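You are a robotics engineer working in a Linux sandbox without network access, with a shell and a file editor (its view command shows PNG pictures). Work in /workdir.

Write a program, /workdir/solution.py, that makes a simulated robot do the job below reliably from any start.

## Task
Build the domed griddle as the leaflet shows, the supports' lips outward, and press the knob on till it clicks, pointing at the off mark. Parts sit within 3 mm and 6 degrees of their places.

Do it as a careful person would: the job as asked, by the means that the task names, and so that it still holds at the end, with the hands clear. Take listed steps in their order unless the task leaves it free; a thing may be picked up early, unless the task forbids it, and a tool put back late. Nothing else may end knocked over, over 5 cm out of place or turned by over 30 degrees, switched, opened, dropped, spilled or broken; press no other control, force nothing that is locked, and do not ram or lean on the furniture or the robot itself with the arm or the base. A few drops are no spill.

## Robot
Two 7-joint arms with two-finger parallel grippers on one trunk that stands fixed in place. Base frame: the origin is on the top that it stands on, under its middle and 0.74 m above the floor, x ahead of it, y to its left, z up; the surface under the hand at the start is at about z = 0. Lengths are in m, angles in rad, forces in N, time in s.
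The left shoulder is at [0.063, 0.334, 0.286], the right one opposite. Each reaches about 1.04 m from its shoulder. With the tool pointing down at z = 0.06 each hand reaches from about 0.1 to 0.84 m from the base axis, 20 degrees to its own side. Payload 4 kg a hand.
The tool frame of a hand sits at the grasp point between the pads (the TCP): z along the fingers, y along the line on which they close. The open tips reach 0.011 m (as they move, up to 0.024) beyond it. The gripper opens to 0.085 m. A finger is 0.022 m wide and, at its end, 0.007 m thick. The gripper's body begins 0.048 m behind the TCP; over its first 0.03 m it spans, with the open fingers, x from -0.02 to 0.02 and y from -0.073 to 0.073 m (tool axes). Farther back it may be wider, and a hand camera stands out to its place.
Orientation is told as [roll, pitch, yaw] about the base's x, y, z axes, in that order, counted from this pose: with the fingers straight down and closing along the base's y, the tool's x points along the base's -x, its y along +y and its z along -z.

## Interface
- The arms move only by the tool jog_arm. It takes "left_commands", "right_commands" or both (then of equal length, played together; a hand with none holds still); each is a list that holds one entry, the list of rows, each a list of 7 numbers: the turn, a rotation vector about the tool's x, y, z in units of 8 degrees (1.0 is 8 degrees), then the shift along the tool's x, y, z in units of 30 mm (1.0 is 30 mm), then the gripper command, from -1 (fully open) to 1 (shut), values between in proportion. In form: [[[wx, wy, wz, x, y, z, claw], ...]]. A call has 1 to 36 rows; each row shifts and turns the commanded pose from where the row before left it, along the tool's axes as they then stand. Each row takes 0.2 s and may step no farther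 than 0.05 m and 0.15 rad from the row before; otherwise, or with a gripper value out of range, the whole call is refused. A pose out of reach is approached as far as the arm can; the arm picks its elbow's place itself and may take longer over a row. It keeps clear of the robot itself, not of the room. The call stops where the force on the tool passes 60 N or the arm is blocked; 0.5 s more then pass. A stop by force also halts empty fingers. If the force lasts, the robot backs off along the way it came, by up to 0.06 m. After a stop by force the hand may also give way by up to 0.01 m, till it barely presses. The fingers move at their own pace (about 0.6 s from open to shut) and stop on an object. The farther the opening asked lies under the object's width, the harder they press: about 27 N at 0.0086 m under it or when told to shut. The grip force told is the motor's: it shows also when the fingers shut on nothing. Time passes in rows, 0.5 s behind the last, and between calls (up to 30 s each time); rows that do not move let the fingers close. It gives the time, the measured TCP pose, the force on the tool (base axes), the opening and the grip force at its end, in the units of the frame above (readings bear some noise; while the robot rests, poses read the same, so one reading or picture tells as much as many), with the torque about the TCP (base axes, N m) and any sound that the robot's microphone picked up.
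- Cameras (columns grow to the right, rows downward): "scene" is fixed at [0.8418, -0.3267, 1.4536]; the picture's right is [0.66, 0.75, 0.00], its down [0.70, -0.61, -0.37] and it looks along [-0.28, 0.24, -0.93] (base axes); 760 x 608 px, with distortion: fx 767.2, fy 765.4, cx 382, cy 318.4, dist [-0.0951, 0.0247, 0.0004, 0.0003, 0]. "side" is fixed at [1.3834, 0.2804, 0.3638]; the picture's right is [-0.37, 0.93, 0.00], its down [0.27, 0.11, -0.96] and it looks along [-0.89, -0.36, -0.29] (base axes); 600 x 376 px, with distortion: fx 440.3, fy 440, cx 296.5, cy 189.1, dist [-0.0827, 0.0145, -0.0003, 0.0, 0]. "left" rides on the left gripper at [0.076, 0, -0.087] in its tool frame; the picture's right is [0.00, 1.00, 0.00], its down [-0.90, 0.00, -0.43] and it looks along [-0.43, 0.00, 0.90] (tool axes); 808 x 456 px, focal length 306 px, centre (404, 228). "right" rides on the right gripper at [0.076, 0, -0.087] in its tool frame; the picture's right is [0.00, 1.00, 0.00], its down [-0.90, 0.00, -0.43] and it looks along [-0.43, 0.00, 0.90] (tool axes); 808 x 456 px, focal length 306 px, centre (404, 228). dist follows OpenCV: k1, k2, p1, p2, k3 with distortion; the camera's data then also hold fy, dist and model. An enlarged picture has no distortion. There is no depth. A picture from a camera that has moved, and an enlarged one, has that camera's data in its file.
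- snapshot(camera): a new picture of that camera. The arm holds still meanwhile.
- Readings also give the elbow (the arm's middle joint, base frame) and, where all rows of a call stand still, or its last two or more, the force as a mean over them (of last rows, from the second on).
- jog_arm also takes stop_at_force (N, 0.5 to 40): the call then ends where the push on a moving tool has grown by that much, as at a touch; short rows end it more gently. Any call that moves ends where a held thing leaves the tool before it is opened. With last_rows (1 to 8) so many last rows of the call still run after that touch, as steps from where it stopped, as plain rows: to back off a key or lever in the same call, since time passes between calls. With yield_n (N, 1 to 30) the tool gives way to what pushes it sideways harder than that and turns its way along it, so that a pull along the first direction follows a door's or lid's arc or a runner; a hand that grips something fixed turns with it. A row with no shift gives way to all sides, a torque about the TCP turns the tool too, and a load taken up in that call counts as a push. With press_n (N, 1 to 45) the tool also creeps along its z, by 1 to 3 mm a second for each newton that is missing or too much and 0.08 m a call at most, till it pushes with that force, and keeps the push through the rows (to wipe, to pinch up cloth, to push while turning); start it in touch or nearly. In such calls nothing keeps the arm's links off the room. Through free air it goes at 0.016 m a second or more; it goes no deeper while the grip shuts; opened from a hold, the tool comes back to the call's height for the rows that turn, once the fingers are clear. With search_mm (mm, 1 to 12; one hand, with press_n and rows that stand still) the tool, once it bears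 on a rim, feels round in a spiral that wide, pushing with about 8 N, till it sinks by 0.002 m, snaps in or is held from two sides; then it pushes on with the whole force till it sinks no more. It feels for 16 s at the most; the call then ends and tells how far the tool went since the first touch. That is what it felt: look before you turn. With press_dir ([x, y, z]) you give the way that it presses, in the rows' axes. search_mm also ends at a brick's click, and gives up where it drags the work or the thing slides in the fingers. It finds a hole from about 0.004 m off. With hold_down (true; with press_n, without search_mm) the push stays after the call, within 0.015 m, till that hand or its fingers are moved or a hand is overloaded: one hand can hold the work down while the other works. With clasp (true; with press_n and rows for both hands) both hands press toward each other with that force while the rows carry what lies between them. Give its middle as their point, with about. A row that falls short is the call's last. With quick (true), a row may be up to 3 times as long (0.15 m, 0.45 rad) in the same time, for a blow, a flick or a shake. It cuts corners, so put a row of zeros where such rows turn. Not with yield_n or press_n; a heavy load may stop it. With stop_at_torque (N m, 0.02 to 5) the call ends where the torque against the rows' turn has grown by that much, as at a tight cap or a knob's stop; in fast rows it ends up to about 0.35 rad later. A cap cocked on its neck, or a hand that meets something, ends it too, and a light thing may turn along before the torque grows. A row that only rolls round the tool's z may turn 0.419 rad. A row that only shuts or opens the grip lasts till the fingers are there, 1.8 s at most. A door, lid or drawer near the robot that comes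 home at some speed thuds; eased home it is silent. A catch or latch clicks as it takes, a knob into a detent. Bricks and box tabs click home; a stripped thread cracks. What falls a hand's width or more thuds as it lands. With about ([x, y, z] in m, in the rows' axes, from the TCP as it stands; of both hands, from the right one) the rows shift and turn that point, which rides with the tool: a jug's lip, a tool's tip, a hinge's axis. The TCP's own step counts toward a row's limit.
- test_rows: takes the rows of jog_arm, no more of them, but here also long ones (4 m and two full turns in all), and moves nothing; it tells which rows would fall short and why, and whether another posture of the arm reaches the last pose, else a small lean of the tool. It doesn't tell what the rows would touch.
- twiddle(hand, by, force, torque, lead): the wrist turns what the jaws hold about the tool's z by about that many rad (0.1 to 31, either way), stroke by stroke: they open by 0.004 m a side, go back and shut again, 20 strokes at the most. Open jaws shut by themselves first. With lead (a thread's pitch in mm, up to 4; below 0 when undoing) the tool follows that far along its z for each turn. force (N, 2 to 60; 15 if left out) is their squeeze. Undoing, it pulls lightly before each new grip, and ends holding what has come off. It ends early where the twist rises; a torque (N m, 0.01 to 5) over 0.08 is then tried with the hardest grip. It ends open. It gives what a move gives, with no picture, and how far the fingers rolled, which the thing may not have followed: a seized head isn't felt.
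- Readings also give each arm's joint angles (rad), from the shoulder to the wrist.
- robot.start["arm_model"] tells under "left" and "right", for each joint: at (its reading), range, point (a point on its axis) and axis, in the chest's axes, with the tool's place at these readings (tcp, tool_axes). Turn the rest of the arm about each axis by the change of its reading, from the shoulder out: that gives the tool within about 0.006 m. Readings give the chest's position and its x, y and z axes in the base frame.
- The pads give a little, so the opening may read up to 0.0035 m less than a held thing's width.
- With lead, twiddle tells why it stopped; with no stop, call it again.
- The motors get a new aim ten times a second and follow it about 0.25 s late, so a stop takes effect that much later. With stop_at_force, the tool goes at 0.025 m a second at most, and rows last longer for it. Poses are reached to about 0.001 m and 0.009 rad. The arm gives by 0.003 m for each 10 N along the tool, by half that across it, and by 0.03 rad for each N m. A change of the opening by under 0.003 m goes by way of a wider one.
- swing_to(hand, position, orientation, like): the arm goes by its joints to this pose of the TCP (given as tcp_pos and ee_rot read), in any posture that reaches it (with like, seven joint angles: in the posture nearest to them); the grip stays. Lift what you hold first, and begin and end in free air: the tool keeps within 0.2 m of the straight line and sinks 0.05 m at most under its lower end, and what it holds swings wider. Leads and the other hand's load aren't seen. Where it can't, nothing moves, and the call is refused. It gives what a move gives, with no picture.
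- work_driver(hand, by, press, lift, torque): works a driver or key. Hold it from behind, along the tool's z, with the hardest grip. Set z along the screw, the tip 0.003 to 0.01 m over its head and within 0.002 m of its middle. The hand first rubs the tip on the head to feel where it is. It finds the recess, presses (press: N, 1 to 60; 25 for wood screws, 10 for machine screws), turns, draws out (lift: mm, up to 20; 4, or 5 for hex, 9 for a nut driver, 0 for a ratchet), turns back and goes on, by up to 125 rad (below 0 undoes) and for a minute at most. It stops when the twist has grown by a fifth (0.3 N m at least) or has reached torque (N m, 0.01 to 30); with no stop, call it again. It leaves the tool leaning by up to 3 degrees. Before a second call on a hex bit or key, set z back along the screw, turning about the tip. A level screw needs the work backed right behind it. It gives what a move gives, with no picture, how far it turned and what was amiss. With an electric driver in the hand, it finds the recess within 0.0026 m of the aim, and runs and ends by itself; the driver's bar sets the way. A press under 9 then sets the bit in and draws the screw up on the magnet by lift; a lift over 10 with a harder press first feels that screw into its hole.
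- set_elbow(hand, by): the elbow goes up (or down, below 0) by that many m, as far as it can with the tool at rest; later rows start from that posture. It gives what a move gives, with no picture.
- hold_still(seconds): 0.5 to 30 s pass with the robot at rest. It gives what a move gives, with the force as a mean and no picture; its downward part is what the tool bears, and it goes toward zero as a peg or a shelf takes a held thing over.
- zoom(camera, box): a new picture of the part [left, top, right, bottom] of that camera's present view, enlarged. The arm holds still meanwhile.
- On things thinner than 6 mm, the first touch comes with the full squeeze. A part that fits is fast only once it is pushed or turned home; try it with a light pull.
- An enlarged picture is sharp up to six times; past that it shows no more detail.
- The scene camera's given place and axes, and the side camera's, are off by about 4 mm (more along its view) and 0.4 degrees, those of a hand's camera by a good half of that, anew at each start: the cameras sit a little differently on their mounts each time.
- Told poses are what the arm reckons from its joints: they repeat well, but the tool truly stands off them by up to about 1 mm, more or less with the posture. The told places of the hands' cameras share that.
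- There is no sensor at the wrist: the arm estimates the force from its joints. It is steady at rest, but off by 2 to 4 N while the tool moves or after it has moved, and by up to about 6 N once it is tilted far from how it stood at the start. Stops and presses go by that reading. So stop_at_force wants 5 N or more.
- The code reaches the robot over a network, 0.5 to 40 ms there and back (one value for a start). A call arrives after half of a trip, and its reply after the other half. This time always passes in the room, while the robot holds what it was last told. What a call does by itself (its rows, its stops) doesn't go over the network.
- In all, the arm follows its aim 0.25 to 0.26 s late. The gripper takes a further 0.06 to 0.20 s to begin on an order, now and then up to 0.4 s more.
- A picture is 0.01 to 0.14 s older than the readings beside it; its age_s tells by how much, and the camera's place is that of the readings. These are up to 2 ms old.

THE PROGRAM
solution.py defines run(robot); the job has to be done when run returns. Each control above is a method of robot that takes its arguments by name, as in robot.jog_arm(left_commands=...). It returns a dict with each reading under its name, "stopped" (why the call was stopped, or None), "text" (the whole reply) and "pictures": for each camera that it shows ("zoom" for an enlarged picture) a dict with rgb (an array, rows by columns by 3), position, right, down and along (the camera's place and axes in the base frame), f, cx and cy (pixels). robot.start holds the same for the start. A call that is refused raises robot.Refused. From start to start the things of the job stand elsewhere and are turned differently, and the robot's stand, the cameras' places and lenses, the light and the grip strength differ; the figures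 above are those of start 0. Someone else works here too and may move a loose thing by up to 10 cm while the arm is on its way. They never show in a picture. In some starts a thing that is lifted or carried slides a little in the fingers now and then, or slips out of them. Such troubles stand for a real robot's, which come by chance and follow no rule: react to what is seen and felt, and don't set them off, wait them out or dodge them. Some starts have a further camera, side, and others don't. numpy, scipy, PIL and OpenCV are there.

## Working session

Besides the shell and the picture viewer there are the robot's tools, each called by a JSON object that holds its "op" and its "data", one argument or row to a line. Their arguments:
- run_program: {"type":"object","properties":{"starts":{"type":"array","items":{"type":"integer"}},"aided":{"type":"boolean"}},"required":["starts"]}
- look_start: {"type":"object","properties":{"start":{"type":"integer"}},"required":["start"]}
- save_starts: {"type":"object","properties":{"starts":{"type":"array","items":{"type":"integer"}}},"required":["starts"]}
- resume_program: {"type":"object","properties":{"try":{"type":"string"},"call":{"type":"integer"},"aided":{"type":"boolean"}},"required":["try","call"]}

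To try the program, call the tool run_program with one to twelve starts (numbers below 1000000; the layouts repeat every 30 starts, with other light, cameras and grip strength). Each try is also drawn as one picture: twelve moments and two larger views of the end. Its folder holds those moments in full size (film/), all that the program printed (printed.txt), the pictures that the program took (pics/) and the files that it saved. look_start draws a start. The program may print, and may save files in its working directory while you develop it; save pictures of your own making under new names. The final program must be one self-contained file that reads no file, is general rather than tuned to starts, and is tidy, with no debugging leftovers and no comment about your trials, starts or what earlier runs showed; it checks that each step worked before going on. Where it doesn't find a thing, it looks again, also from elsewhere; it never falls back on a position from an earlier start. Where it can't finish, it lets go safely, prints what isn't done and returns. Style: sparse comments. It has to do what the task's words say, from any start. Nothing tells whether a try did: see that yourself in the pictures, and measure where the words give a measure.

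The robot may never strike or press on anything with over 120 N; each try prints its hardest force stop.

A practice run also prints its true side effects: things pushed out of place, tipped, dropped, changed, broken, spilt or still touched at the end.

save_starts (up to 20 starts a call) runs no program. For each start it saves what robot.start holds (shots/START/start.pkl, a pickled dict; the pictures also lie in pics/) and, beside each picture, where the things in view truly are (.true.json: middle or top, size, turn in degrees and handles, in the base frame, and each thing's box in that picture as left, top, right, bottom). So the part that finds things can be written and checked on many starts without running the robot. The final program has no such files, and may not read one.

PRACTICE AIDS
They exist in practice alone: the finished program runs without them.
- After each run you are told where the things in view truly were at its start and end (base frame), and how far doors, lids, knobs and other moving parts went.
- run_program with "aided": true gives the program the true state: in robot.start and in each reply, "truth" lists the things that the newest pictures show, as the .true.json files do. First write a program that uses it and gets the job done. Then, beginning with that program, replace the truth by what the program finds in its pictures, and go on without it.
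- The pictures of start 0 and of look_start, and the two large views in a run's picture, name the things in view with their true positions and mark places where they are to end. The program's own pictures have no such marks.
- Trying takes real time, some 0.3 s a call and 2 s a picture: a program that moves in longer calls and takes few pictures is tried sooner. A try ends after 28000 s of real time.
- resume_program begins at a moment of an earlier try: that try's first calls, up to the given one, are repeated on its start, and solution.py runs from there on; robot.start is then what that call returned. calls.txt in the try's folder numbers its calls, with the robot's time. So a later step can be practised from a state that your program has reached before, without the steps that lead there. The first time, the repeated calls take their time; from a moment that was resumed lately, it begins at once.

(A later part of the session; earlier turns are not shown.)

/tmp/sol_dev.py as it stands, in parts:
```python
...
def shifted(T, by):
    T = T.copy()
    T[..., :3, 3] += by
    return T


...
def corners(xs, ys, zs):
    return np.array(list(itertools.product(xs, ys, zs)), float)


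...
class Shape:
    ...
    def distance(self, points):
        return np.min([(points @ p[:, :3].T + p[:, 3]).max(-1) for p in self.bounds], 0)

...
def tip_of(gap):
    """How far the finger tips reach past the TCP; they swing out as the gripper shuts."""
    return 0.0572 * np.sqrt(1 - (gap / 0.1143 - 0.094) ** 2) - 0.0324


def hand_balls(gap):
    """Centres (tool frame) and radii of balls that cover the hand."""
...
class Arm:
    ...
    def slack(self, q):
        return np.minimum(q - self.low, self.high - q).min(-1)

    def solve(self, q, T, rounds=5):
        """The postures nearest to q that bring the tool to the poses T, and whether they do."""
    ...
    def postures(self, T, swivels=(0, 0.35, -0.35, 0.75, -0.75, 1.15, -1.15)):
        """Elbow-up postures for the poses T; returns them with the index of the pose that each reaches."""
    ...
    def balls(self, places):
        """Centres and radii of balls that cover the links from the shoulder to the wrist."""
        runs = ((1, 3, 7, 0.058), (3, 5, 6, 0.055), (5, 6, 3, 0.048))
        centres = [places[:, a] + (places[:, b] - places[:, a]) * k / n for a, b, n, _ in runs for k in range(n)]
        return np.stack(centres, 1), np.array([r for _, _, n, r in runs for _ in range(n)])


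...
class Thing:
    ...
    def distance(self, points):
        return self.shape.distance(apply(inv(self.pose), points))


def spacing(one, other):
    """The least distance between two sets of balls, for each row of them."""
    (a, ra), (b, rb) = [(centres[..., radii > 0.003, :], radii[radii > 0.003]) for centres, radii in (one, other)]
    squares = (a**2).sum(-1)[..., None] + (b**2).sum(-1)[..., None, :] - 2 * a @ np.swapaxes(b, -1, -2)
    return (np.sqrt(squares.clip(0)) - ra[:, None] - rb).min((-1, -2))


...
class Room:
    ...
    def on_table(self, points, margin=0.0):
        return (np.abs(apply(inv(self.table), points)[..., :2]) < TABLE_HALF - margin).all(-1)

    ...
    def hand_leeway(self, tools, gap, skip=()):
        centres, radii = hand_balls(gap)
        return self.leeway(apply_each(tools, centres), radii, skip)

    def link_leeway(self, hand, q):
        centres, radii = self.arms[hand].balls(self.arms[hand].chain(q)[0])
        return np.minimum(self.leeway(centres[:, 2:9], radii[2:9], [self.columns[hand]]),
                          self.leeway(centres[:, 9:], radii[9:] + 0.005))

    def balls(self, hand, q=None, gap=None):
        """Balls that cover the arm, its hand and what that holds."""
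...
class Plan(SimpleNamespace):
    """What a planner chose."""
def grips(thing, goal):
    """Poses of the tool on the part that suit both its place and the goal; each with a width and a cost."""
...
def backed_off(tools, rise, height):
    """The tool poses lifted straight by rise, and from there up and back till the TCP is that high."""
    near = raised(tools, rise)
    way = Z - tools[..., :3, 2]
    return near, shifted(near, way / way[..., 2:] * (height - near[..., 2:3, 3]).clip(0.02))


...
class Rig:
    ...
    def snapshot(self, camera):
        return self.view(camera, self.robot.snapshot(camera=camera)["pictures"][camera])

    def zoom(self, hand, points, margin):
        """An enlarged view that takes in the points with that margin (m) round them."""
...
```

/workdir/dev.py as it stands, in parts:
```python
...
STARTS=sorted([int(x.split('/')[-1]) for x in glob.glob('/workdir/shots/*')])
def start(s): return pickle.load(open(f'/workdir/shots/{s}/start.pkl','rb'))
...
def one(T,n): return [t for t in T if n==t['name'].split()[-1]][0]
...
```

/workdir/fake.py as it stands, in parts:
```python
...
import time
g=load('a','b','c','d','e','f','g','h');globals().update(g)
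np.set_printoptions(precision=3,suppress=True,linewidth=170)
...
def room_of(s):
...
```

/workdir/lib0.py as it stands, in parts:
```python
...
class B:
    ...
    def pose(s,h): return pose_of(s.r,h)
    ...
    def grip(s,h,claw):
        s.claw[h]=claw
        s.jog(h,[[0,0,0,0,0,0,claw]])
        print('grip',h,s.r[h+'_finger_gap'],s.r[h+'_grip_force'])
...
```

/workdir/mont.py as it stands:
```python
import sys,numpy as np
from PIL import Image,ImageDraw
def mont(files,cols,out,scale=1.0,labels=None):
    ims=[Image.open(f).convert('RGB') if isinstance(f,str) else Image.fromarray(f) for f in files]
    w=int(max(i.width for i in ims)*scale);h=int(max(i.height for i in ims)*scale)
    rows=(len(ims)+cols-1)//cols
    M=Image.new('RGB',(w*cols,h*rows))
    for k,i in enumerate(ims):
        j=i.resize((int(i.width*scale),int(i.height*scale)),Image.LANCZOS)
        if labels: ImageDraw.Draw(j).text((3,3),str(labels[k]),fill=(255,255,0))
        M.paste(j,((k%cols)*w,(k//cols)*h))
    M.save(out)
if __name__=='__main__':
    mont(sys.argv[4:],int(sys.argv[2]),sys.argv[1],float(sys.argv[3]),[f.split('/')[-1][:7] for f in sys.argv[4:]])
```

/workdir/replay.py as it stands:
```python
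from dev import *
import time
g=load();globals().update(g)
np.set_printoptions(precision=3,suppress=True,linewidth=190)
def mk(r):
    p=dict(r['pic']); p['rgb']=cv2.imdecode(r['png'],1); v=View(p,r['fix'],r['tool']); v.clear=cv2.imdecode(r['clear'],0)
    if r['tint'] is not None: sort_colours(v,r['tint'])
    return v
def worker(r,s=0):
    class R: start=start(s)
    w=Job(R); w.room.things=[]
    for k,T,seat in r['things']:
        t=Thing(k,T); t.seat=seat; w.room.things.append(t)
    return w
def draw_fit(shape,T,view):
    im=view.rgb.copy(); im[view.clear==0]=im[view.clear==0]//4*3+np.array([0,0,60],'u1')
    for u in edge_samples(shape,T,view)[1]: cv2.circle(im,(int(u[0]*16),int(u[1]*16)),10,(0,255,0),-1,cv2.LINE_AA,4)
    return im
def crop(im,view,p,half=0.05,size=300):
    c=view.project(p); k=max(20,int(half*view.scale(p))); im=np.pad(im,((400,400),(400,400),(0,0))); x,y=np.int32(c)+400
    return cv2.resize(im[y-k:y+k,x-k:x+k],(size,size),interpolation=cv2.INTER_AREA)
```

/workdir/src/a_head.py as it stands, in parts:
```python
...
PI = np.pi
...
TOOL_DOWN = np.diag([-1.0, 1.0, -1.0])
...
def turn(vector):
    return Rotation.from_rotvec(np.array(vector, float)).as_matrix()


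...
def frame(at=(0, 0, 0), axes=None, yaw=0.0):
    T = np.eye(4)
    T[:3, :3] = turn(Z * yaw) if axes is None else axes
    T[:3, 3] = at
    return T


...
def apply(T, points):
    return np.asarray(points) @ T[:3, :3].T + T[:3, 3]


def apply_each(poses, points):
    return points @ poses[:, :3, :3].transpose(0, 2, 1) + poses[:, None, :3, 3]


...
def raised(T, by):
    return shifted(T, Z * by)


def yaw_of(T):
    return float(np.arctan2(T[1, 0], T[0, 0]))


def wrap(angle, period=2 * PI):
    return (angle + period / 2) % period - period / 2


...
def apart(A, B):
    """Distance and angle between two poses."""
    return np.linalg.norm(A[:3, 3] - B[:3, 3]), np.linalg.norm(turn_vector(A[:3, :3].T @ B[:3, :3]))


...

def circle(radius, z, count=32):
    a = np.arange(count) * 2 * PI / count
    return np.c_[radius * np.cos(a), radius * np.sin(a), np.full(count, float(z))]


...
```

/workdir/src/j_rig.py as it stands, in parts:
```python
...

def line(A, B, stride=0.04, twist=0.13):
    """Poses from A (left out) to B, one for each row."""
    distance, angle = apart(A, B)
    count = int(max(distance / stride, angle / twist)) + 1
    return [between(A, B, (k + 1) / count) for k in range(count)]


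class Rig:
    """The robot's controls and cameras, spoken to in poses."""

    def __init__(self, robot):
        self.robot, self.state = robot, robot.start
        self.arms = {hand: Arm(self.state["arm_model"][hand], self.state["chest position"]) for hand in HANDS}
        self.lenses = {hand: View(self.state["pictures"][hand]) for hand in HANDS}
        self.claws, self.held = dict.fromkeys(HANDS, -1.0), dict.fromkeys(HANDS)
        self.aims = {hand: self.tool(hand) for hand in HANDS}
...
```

```bash
cd /workdir && cat t2.py; grep -h " examine " runs/013_start*/log.txt | awk '{for(i=1;i<=NF;i++) if($i=="examine") print $(i+1),$(i+2),$(i+3),$(i+4)}' | sed 's/col//;s/edg//' | sort | awk '{k=$1; a[k]=a[k]" "$3"/"$4($2=="False"?"F":"")} END{for(k in a) print k":"a[k]}'; python3 mont.py v/a.png 2 0.8 runs/013_start2/f028*ring.jpg runs/013_start2/f031*ring.jpg runs/013_start15/film/*11*.png
```

```text
from replay import *
from multiprocessing import Pool
import sys
def job(f):
    out=[]; rng=np.random.default_rng(0)
    for r in pickle.load(open(f,'rb')):
        if r['camera']=='scene' or r['fix'] is None or r['held']: continue
        v=mk(r); w=worker(r)
        for th in w.room.things:
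            if th.kind not in PAINT or th.seat is not None or th.kind not in r['truth']: continue
            t=min(r['truth'][th.kind],key=lambda t:np.linalg.norm(th.middle-t['centre'])); c=np.array(t['centre'])
            P=c+circle(0.022,0,8)
            if np.linalg.norm(th.middle-c)>0.03 or np.linalg.norm(c-v.eye)>0.3 or not (v.holds(v.project(P))&v.unblocked(P)).all(): continue
            old=th.pose; th.pose=frame([*(c[:2]+rng.uniform(-.01,.01,2)),0]); t0=time.time()
            s=w.examine(th,[v],0.022); th.pose=old
            e=(apply(s.pose,th.shape.middle)-c)*1e3; dy=np.degrees(wrap(yaw_of(s.pose)-np.radians(t['yaw'])))*(th.kind not in ROUND and t['tilt']<45)
            bad=np.abs(e).max()>2.5 or abs(dy)>6 or (s.pose[2,2]>0.9)!=(t['tilt']<45) or not s
            out.append((th.kind,r['wide'],bad,s.colour,s.edges,f"{f[5:17]} {r['call']:3d} {th.kind:7s} w{int(r['wide'])} {bool(s)} c{s.colour:.2f} e{s.edges:.2f} {np.round(e,1)} dy{dy:.1f} up{s.pose[2,2]:.1f} {time.time()-t0:.1f}s",crop(draw_fit(th.shape,s.pose,v),v,c) if bad else None))
    return out
cv2.setNumThreads(1)
fs=sorted(sum([glob.glob(f'runs/{a}*/views.pkl') for a in sys.argv[1:]],[]))
with Pool(2) as p: O=sum(p.map(job,fs),[])
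for k in PAINT:
    for wd in (0,1):
        A=[o for o in O if o[0]==k and o[1]==wd]; G=np.array([o[3:5] for o in A if not o[2]]).reshape(-1,2)
        if len(G): print(k,'wide' if wd else 'zoom',len(A),'bad',len(A)-len(G),'colour',np.percentile(G[:,0],[0,10,50]),'edges',np.percentile(G[:,1],[0,10,50]))
B=[o for o in O if o[2]][:24]
for i,o in enumerate(B): print(i,o[5])
if B: mont([o[6] for o in B],6,'v/a.png',1,list(range(len(B))))
cap: 0.59/0.64 0.66/0.63 0.67/0.64 0.70/0.54 0.72/0.58 0.74/0.54 0.75/0.51 0.76/0.47 0.77/0.67 0.79/0.59 0.81/0.48 0.81/0.59 0.82/0.60 0.83/0.61 0.84/0.45 0.84/0.49 0.84/0.58 0.85/0.54 0.87/0.46
body: -0.61/0.11F -0.93/0.08F -0.03/0.72 0.04/0.55 0.19/0.49 0.25/0.58 0.32/0.56 0.36/0.47 0.37/0.58 0.41/0.57 0.43/0.57 0.48/0.72 0.50/0.53 0.51/0.65 0.51/0.73 0.53/0.68 0.57/0.66
ring: 0.40/0.40F -0.23/0.80 0.16/0.68 0.39/0.56 0.40/0.51 0.42/0.76 0.43/0.74 0.44/0.47 0.44/0.71 0.46/0.65 0.46/0.79 0.50/0.76 0.52/0.44 0.62/0.50 0.63/0.73 0.65/0.71 0.72/0.61
support: 0.00/0.00F 0.04/0.53F 0.07/0.69 0.33/0.62 0.73/0.65 0.75/0.69 0.76/0.69 0.77/0.58 0.77/0.61 0.77/0.63 0.77/0.67 0.77/0.73 0.80/0.68 0.81/0.58 0.82/0.67 0.82/0.70 0.82/0.76 0.83/0.54 0.83/0.63 0.83/0.64 0.83/0.66 0.83/0.73 0.84/0.52 0.84/0.58 0.84/0.78 0.85/0.58 0.85/0.73 0.85/0.73 0.86/0.71 0.86/0.85 0.87/0.67 0.87/0.69 0.87/0.69 0.87/0.71 0.87/0.85 0.88/0.60 0.88/0.62 0.88/0.82 0.88/0.83 0.89/0.68 0.89/0.69 0.89/0.71 0.89/0.72 0.89/0.74 0.89/0.74 0.89/0.75 0.89/0.78 0.89/0.83 0.90/0.62 0.90/0.65 0.90/0.65 0.90/0.69 0.90/0.71 0.90/0.81 0.90/0.88 0.91/0.57 0.91/0.65 0.91/0.72 0.91/0.72 0.91/0.73 0.91/0.74 0.91/0.74 0.91/0.74 0.91/0.83 0.92/0.62 0.92/0.72 0.92/0.77 0.92/0.82 0.93/0.60 0.93/0.76 0.94/0.58
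knob: -0.04/0.45F -0.53/0.32F -0.39/0.67 0.25/0.62 0.31/0.58 0.33/0.54 0.34/0.60 0.35/0.54 0.37/0.57 0.38/0.48 0.38/0.63 0.39/0.67 0.39/0.78 0.40/0.63 0.41/0.59 0.42/0.53 0.43/0.59 0.45/0.59 0.46/0.75 0.52/0.67 0.53/0.80 0.60/0.78
```

View /workdir/v/a.png

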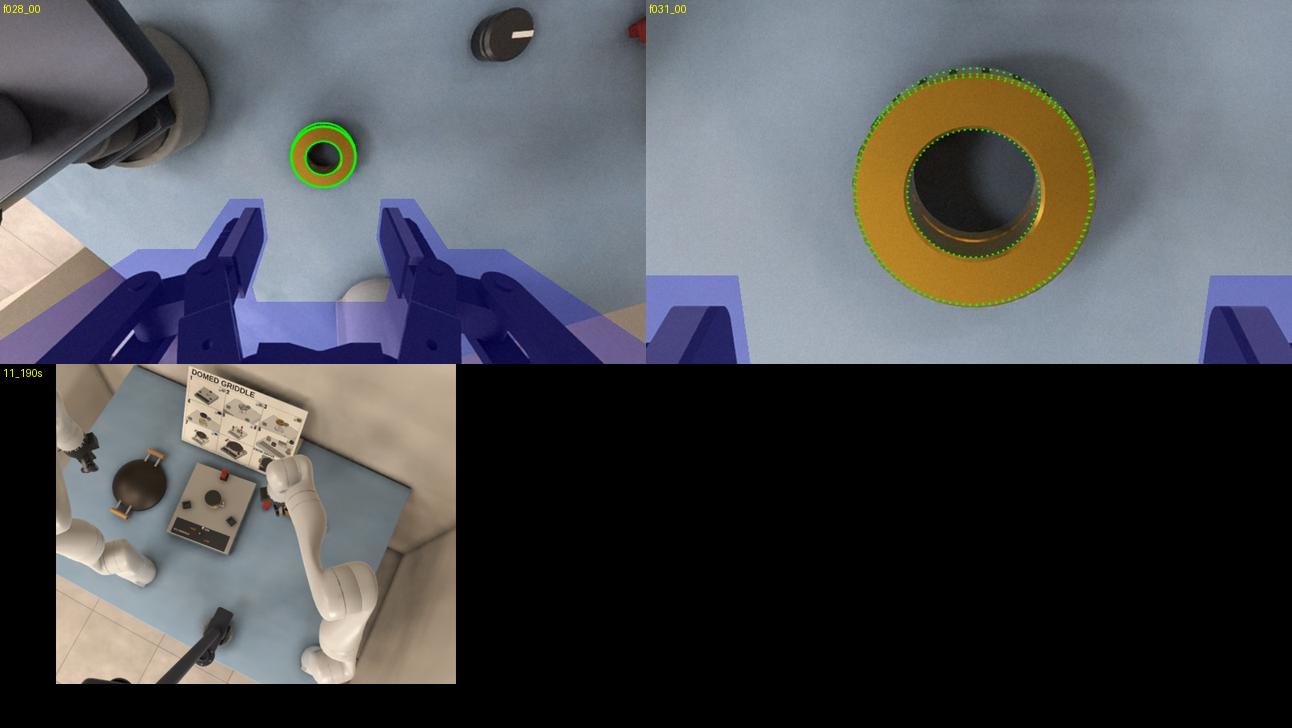

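```bash
cd /workdir
cat > solution.py <<'E'
import numpy as np
def run(robot):
    r=robot.snapshot(camera="left"); print(sorted(r.keys()), r["text"][:300])
    r=robot.zoom(camera="left",box=[0,0,404,228]); print(sorted(r.keys()))
    z=[0,0,0,0,0,0,-1]
    r=robot.test_rows(left_commands=[[[0,0,0,1,0,0,-1]]*3],right_commands=[[z]*3]); print({k:v for k,v in r.items() if k not in("pictures","truth")})
    r=robot.test_rows(left_commands=[[[0,0,0,-1.5,0,0,-1]]*20],right_commands=[[z]*20]); print({k:v for k,v in r.items() if k not in("pictures","truth")})
    r=robot.test_rows(left_commands=[[[0,0,0,0.3,-0.7,0,-1]]*20],right_commands=[[z]*20]); print({k:v for k,v in r.items() if k not in("pictures","truth")})
E
```

```text
(no output)
```

{"op": "run_program", "data": {
  "starts": [0],
  "aided": true
}}

```text
start 0: the program ran to its end; ended at 0 s after 5 calls; force stops 0; side effects: none; picture: runs/016_start0/film.png
truly, at the start (base frame, m): griddle base middle [0.495, -0.087, 0.034], turned -179.0 degrees; burner body middle [0.414, 0.129, 0.016], turned 19.0 degrees; flame ring middle [0.224, -0.322, 0.011], turned -129.0 degrees; burner cap middle [0.201, 0.029, 0.009], turned -97.0 degrees; dome support middle [0.269, -0.119, 0.007], turned -137.0 degrees; dome support middle [0.158, -0.147, 0.026], turned -177.0 degrees; dome support middle [0.048, -0.101, 0.026], turned 45.0 degrees; griddle dome middle [0.791, -0.035, 0.028], turned 54.0 degrees; control knob middle [0.285, -0.079, 0.011], turned -63.0 degrees; leaflet middle [0.542, -0.357, 0.133], turned 177.0 degrees
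truly, at the end (base frame, m): griddle base middle [0.495, -0.087, 0.034], turned -179.0 degrees; burner body middle [0.414, 0.129, 0.016], turned 19.0 degrees; flame ring middle [0.224, -0.322, 0.011], turned -129.0 degrees; burner cap middle [0.201, 0.029, 0.009], turned -97.0 degrees; dome support middle [0.269, -0.119, 0.007], turned -137.0 degrees; dome support middle [0.158, -0.147, 0.026], turned -177.0 degrees; dome support middle [0.048, -0.101, 0.026], turned 45.0 degrees; griddle dome middle [0.791, -0.035, 0.028], turned 54.0 degrees; control knob middle [0.285, -0.079, 0.011], turned -63.0 degrees; leaflet middle [0.542, -0.357, 0.133], turned 177.0 degrees
['pictures', 'stopped', 'taken', 'text', 'truth'] taken
['2.00 times; it has an f, cx and cy of its own', 'pictures', 'stopped', 'text', 'truth']
{'stopped': None, 'text': 'every row is in reach', 'every row is in reach': ''}
{'stopped': None, 'text': 'left hand would fall short: row 4, 5, 6, 7, 8, 9, 10, 11, 12, 13, 14, 15, 16, 17, 18, 19, 20 (row 4: joint 6 at its end (1 is at the shoulder); short by 0.032 m and 0.0 rad; no clear posture reaches the last pose from here)', 'left hand would fall short': 'row 4, 5, 6, 7, 8, 9, 10, 11, 12, 13, 14, 15, 16, 17, 18, 19, 20 (row 4: joint 6 at its end (1 is at the shoulder); short by 0.032 m and 0.0 rad; no clear posture reaches the last pose from here)'}
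{'stopped': None, 'text': 'left hand would fall short: row 13, 14, 15, 16, 17, 18, 19, 20 (row 13: joint 6 at its end (1 is at the shoulder); short by 0.023 m and 0.0 rad; no clear posture reaches the last pose from here)', 'left hand would fall short': 'row 13, 14, 15, 16, 17, 18, 19, 20 (row 13: joint 6 at its end (1 is at the shoulder); short by 0.023 m and 0.0 rad; no clear posture reaches the last pose from here)'}
```

```bash
cd /workdir && cat runs/016_start0/printed.txt | cut -c1-1300
```

```text
['pictures', 'stopped', 'taken', 'text', 'truth'] taken
['2.00 times; it has an f, cx and cy of its own', 'pictures', 'stopped', 'text', 'truth']
{'stopped': None, 'text': 'every row is in reach', 'every row is in reach': ''}
{'stopped': None, 'text': 'left hand would fall short: row 4, 5, 6, 7, 8, 9, 10, 11, 12, 13, 14, 15, 16, 17, 18, 19, 20 (row 4: joint 6 at its end (1 is at the shoulder); short by 0.032 m and 0.0 rad; no clear posture reaches the last pose from here)', 'left hand would fall short': 'row 4, 5, 6, 7, 8, 9, 10, 11, 12, 13, 14, 15, 16, 17, 18, 19, 20 (row 4: joint 6 at its end (1 is at the shoulder); short by 0.032 m and 0.0 rad; no clear posture reaches the last pose from here)'}
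{'stopped': None, 'text': 'left hand would fall short: row 13, 14, 15, 16, 17, 18, 19, 20 (row 13: joint 6 at its end (1 is at the shoulder); short by 0.023 m and 0.0 rad; no clear posture reaches the last pose from here)', 'left hand would fall short': 'row 13, 14, 15, 16, 17, 18, 19, 20 (row 13: joint 6 at its end (1 is at the shoulder); short by 0.023 m and 0.0 rad; no clear posture reaches the last pose from here)'}
```

```bash
cd /workdir && cat > src/i_dome.py <<'E'
# ---------------------------------------------------------------- gripping the dome

CARRY = 0.115


def handle_grips(side):
    """Poses of the tool on one handle, pinching its ends or its middle, each with the opening to come with."""
    found = []
    for yaw, tilt in itertools.product(range(0, 360, 90), range(-60, 61, 15)):
        axes = turn(Z * np.radians(yaw)) @ turn(Y * np.radians(tilt)) @ TOOL_DOWN
        width, opening = (0.018, 0.032) if yaw % 180 else (0.068, 0.085)
        tool = frame(HANDLE * [side, 1, 1] + (0.011 - tip_of(width)) * axes[:, 2], axes)
        centres, radii = hand_balls(opening)
        if (SHAPES["dome"].distance(apply(tool, centres)) - radii).min() > 0.003:
            found.append(Plan(tool=tool, width=width, opening=opening, cost=np.radians(tilt) ** 2))
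    return found


def follow(room, hand, dome, side, path):
    """The ways, the best first, in which this hand can hold that handle along the dome's path."""
    arm, options = room.arms[hand], handle_grips(side)
    tools = np.array([grip.tool for grip in options])
    near, far = backed_off(path[0] @ tools, 0.03, path[0][2, 3] + 0.12)
    stages = np.array([far, near, *(T @ tools for T in path), *backed_off(path[-1] @ tools, 0.03, path[-1][2, 3] + 0.1)])
    spare = np.array([room.hand_leeway(stages[:, k], grip.opening, [dome]).min() for k, grip in enumerate(options)])
    q, index = arm.postures(far)
    track, strain, leeway = [], 0, spare[index]
    for T in stages if len(q) else ():
        q, reached = arm.solve(q, T[index], 4)
        track.append(q)
        strain = np.maximum(strain, arm.strain(q))
        leeway = np.minimum(leeway, room.link_leeway(hand, q) * (reached & (q[:, 3] > 0.3) & (arm.slack(q) > 0.12)))
    ways = [Plan(**{**vars(options[i]), "cost": options[i].cost + strain[k] + 3 / leeway[k]}, track=np.array(track)[:, k])
            for k, i in enumerate(index) if leeway[k] > 1]
    return sorted(ways, key=lambda way: way.cost)


def plan_carry(room, dome, start, goals):
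    """The best pair of grips for carrying the dome from start to one of the goals, or None."""
    best = None
    for goal, side in itertools.product(goals, (1, -1)):
        height = max(CARRY, start[2, 3] + 0.04)
        lifted, above = raised(start, height - start[2, 3]), raised(goal, height - goal[2, 3])
        path = [start] + line(start, lifted) + line(lifted, above, 0.05, 0.2) + [goal]
        if room.leeway(apply_each(np.array(path[3:-1]), dome.shape.points[::8]), 0.005, [dome]).min(initial=9) < 1:
            continue
        lefts = follow(room, "left", dome, side, path)[:40]
        rights = follow(room, "right", dome, -side, path)[:40] if lefts else []
        for hand, way in [("left", way) for way in lefts] + [("right", way) for way in rights]:
            way.balls = room.balls(hand, way.track[::2], way.opening)
        for left, right in sorted(itertools.product(lefts, rights), key=lambda pair: pair[0].cost + pair[1].cost)[:300]:
            cost = left.cost + right.cost + 0.2 * apart(start, goal)[1]
            if best and cost > best.cost:
                break
            room_between = spacing(left.balls, right.balls).min()
            cost += 25 * max(0, 0.1 - room_between)
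            if room_between > 0.04 and (not best or cost < best.cost):
                best = Plan(grips={"left": left, "right": right}, path=[lifted, above], goal=goal, cost=cost)
    return best
E
python3 - <<'E'
import re
s=open('/workdir/src/j_rig.py').read()
a=s.index('def line(A'); b=s.index('class Rig')
fn=s[a:b]; open('/workdir/src/j_rig.py','w').write(s[:a]+s[b:])
s=open('/workdir/src/a_head.py').read()
s=s.replace('def circle(',fn+'def circle(');open('/workdir/src/a_head.py','w').write(s)
s=open('/workdir/fake.py').read().replace("'g','h')","'g','h','i')");open('/workdir/fake.py','w').write(s)
E
cat > t.py <<'E'
from fake import *
from multiprocessing import Pool
import os
def job(s):
    f=f'/tmp/room{s}.pkl'
    room=room_of(s)
    base,dome=room.one('base'),room.one('dome')
    room.things=[t for t in room.things if t.kind not in PAINT]
    for k in PAINT:
        for seat in SEATS[k]:
            t=Thing(k,base.pose@seat); t.seat=seat; room.things.append(t)
    t0=time.time()
    p=plan_carry(room,dome,dome.pose,[base.pose@SEATS['dome'][0]@frame(yaw=a) for a in (0,PI)])
    o=f"{s:2d} dome{dome.pose[:2,3]} y{np.degrees(wrap(yaw_of(dome.pose),PI)):4.0f} base{base.pose[:2,3]} y{np.degrees(yaw_of(base.pose)):4.0f} {time.time()-t0:.1f}s "
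    if p: o+=f"c{p.cost:.1f} rot{np.degrees(apart(dome.pose,p.goal)[1]):.0f} sp{spacing(*[g.balls for g in p.grips.values()]).min():.2f} "+" ".join(f"{h[0]}:w{g.width} lean{np.degrees(np.arccos(-g.tool[2,2]*.99999)):.0f} c{g.cost:.1f}" for h,g in p.grips.items())
    return o
with Pool(2) as p: print("\n".join(p.map(job,STARTS)))
E
export OMP_NUM_THREADS=1 OPENBLAS_NUM_THREADS=1; time python3 t.py
```

```text
 0 dome[ 0.791 -0.035] y  54 base[ 0.495 -0.087] y-179 0.6s c1.6 rot53 sp0.14 l:w0.018 lean30 c0.9 r:w0.018 lean0 c0.5
 1 dome[0.527 0.424] y -83 base[0.347 0.165] y-134 1.1s c1.8 rot51 sp0.10 l:w0.068 lean15 c0.7 r:w0.018 lean30 c0.8
 2 dome[0.284 0.458] y  20 base[0.281 0.113] y -84 0.9s 
 3 dome[0.384 0.473] y -72 base[0.39 0.12] y -94 1.2s c1.5 rot22 sp0.15 l:w0.068 lean0 c0.5 r:w0.068 lean30 c0.9
 4 dome[0.21  0.107] y -88 base[ 0.278 -0.248] y -93 1.4s c1.8 rot5 sp0.13 l:w0.018 lean30 c1.1 r:w0.018 lean15 c0.7
 5 dome[ 0.696 -0.006] y  88 base[ 0.431 -0.059] y-176 1.2s c1.4 rot84 sp0.10 l:w0.068 lean0 c0.5 r:w0.018 lean0 c0.5
 6 dome[0.364 0.453] y  74 base[0.3   0.134] y -89 1.1s c1.2 rot17 sp0.10 l:w0.018 lean15 c0.6 r:w0.068 lean15 c0.6
 7 dome[0.81  0.042] y -50 base[ 0.47  -0.078] y-167 0.6s 
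 8 dome[ 0.848 -0.077] y -87 base[0.542 0.021] y-175 0.5s c2.9 rot88 sp0.09 l:w0.018 lean30 c1.2 r:w0.018 lean30 c1.3
 9 dome[ 0.777 -0.044] y -74 base[0.449 0.038] y 165 0.6s c1.4 rot59 sp0.12 l:w0.018 lean15 c0.6 r:w0.018 lean15 c0.6
10 dome[ 0.761 -0.026] y  45 base[ 0.456 -0.091] y-179 0.9s c1.5 rot44 sp0.14 l:w0.018 lean30 c0.9 r:w0.018 lean0 c0.5
12 dome[ 0.862 -0.022] y  -2 base[ 0.485 -0.014] y  29 0.5s 
14 dome[0.801 0.046] y -14 base[0.468 0.012] y -17 0.6s 
15 dome[0.331 0.504] y   0 base[0.367 0.217] y -84 1.0s 
16 dome[ 0.814 -0.062] y -87 base[ 0.505 -0.06 ] y  23 0.4s c1.8 rot70 sp0.13 l:w0.018 lean30 c0.8 r:w0.018 lean15 c0.7
17 dome[ 0.887 -0.102] y -75 base[0.438 0.095] y  15 0.4s 
18 dome[0.587 0.371] y  60 base[0.336 0.145] y-133 1.2s c1.1 rot13 sp0.12 l:w0.068 lean0 c0.5 r:w0.068 lean15 c0.6
19 dome[0.385 0.493] y  21 base[0.41  0.213] y -92 0.9s c2.0 rot67 sp0.11 l:w0.068 lean0 c0.6 r:w0.018 lean30 c1.1
20 dome[0.414 0.43 ] y -49 base[0.323 0.147] y-144 1.0s c2.4 rot95 sp0.09 l:w0.068 lean15 c0.9 r:w0.018 lean30 c0.9
21 dome[0.863 0.029] y  64 base[0.544 0.011] y -94 0.5s 
22 dome[0.3   0.561] y  34 base[0.353 0.18 ] y -78 0.9s 
23 dome[0.526 0.41 ] y  80 base[0.315 0.127] y-127 1.2s c1.4 rot27 sp0.12 l:w0.068 lean0 c0.5 r:w0.068 lean15 c0.8
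24 dome[0.558 0.347] y  41 base[0.318 0.141] y-133 1.3s c1.1 rot6 sp0.11 l:w0.068 lean0 c0.5 r:w0.068 lean15 c0.6
25 dome[0.851 0.073] y -39 base[0.513 0.031] y  92 0.5s 
26 dome[0.289 0.469] y -79 base[0.297 0.178] y  89 0.9s c2.5 rot12 sp0.07 l:w0.018 lean15 c1.1 r:w0.018 lean15 c0.6
27 dome[0.346 0.571] y   6 base[0.372 0.183] y-118 0.8s 
28 dome[0.375 0.497] y  18 base[0.287 0.179] y 170 0.9s c2.5 rot28 sp0.06 l:w0.068 lean0 c0.5 r:w0.018 lean30 c0.8
29 dome[0.773 0.072] y -38 base[ 0.407 -0.01 ] y-178 0.7s 
41 dome[0.849 0.064] y -85 base[ 0.502 -0.039] y 173 0.5s c2.9 rot78 sp0.11 l:w0.018 lean15 c1.6 r:w0.018 lean30 c1.0
43 dome[ 0.883 -0.091] y -87 base[ 0.573 -0.019] y-162 0.3s 
real	0m21.160s
user	0m37.966s
sys	0m0.586s
```

```bash
cd /workdir && cat >> src/i_dome.py <<'E'


def plan_drag(room, dome, goals):
    """How one hand can slide the dome to where two can carry it from, or None."""
    shoulders = np.array([room.arms[hand].shoulder for hand in HANDS])

    def stretch(T):
        handles = apply(T, [HANDLE, HANDLE * [-1, 1, 1]])
        return min(np.linalg.norm(h - shoulders, axis=1).max() for h in (handles, handles[::-1]))

    steps = np.linspace(-0.2, 0.2, 11)
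    places = [shifted(dome.pose @ frame(yaw=a), by) for by in corners(steps, steps, [0]) for a in np.radians(range(-90, 91, 15))]
    places.sort(key=lambda T: max(stretch(T), 0.7) + np.dot(apart(T, dome.pose), (0.25, 0.02))
                + 0.03 * min(apart(T, goal)[1] for goal in goals))
    tried = []
    for T in places:
        path = [dome.pose] + line(dome.pose, T, 0.03, 0.15)
        if len(tried) > 15 or not room.on_table(T[:3, 3], 0.11) or any(np.dot(apart(T, U), (1, 0.15)) < 0.07 for U in tried):
            continue
        leeway = room.leeway(apply_each(raised(np.array(path), 0.012), dome.shape.points[::4]), 0.004, [dome])
        if leeway.min() < min(leeway[0], 4):
            continue
        tried.append(T)
        if plan_carry(room, dome, T, goals):
            ways = [(way.cost + 2 * (way.width < 0.03), hand, way)
                    for hand in HANDS for side in (1, -1) for way in follow(room, hand, dome, side, path)]
            if ways:
                cost, hand, way = min(ways, key=lambda w: w[0])
                return Plan(grips={hand: way}, path=[raised(dome.pose, 0.003), raised(T, 0.003)], goal=T, cost=cost)
    return None
E
python3 - <<'E'
s=open('/workdir/t.py').read()
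s=s.replace("    o=f","""    if p: return ''
    G=[base.pose@SEATS['dome'][0]@frame(yaw=a) for a in (0,PI)]
    d=plan_drag(room,dome,G); t1=time.time()-t0
    p=d and plan_carry(room,dome,d.goal,G)
    o=f""").replace("    if p: o+=","    if d: o+=f'drag{d.goal[:2,3]-dome.pose[:2,3]} {np.degrees(apart(d.goal,dome.pose)[1]):.0f} c{d.cost:.1f} '\n    if p: o+=").replace('p.map(job,STARTS)','filter(None,p.map(job,STARTS))')
open('/workdir/t1.py','w').write(s)
E
export OMP_NUM_THREADS=1 OPENBLAS_NUM_THREADS=1; time python3 t1.py
```

```text
 2 dome[0.284 0.458] y  20 base[0.281 0.113] y -84 3.4s drag[-0.04 -0.04] 75 c0.7 c1.3 rot76 sp0.12 l:w0.018 lean15 c0.7 r:w0.018 lean15 c0.6
 7 dome[0.81  0.042] y -50 base[ 0.47  -0.078] y-167 3.3s drag[-0.12  0.  ] 45 c0.6 c1.3 rot117 sp0.11 l:w0.018 lean0 c0.6 r:w0.018 lean0 c0.5
12 dome[ 0.862 -0.022] y  -2 base[ 0.485 -0.014] y  29 3.2s drag[-0.16  0.08] 90 c0.6 c1.3 rot149 sp0.10 l:w0.018 lean0 c0.5 r:w0.018 lean15 c0.6
14 dome[0.801 0.046] y -14 base[0.468 0.012] y -17 2.9s drag[-0.12 -0.12] 60 c2.5 c1.3 rot3 sp0.11 l:w0.018 lean0 c0.5 r:w0.018 lean0 c0.6
15 dome[0.331 0.504] y   0 base[0.367 0.217] y -84 5.2s drag[-0.12 -0.04] 75 c0.8 c2.8 rot96 sp0.04 l:w0.018 lean15 c0.6 r:w0.018 lean15 c0.8
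17 dome[ 0.887 -0.102] y -75 base[0.438 0.095] y  15 2.2s drag[-0.2  0. ] 0 c2.9 c1.8 rot90 sp0.12 l:w0.068 lean15 c0.6 r:w0.068 lean0 c0.9
21 dome[0.863 0.029] y  64 base[0.544 0.011] y -94 2.8s drag[-0.04  0.04] 15 c1.4 c1.7 rot22 sp0.13 l:w0.018 lean30 c0.8 r:w0.018 lean30 c0.9
22 dome[0.3   0.561] y  34 base[0.353 0.18 ] y -78 3.7s drag[-0.08 -0.12] 45 c0.6 c3.2 rot68 sp0.05 l:w0.018 lean15 c0.6 r:w0.018 lean30 c1.3
25 dome[0.851 0.073] y -39 base[0.513 0.031] y  92 3.0s drag[-0.08  0.  ] 60 c2.6 c1.2 rot49 sp0.13 l:w0.018 lean15 c0.6 r:w0.018 lean15 c0.6
27 dome[0.346 0.571] y   6 base[0.372 0.183] y-118 3.8s drag[-0.08 -0.12] 60 c0.5 c1.3 rot56 sp0.10 l:w0.068 lean0 c0.5 r:w0.018 lean30 c0.8
29 dome[0.773 0.072] y -38 base[ 0.407 -0.01 ] y-178 3.7s drag[-0.12  0.  ] 60 c0.5 c1.3 rot140 sp0.10 l:w0.018 lean0 c0.5 r:w0.018 lean0 c0.5
43 dome[ 0.883 -0.091] y -87 base[ 0.573 -0.019] y-162 2.9s drag[-0.08  0.12] 0 c3.0 c2.0 rot75 sp0.10 l:w0.018 lean15 c0.6 r:w0.018 lean15 c1.0
real	0m37.055s
user	1m9.122s
sys	0m0.443s
```

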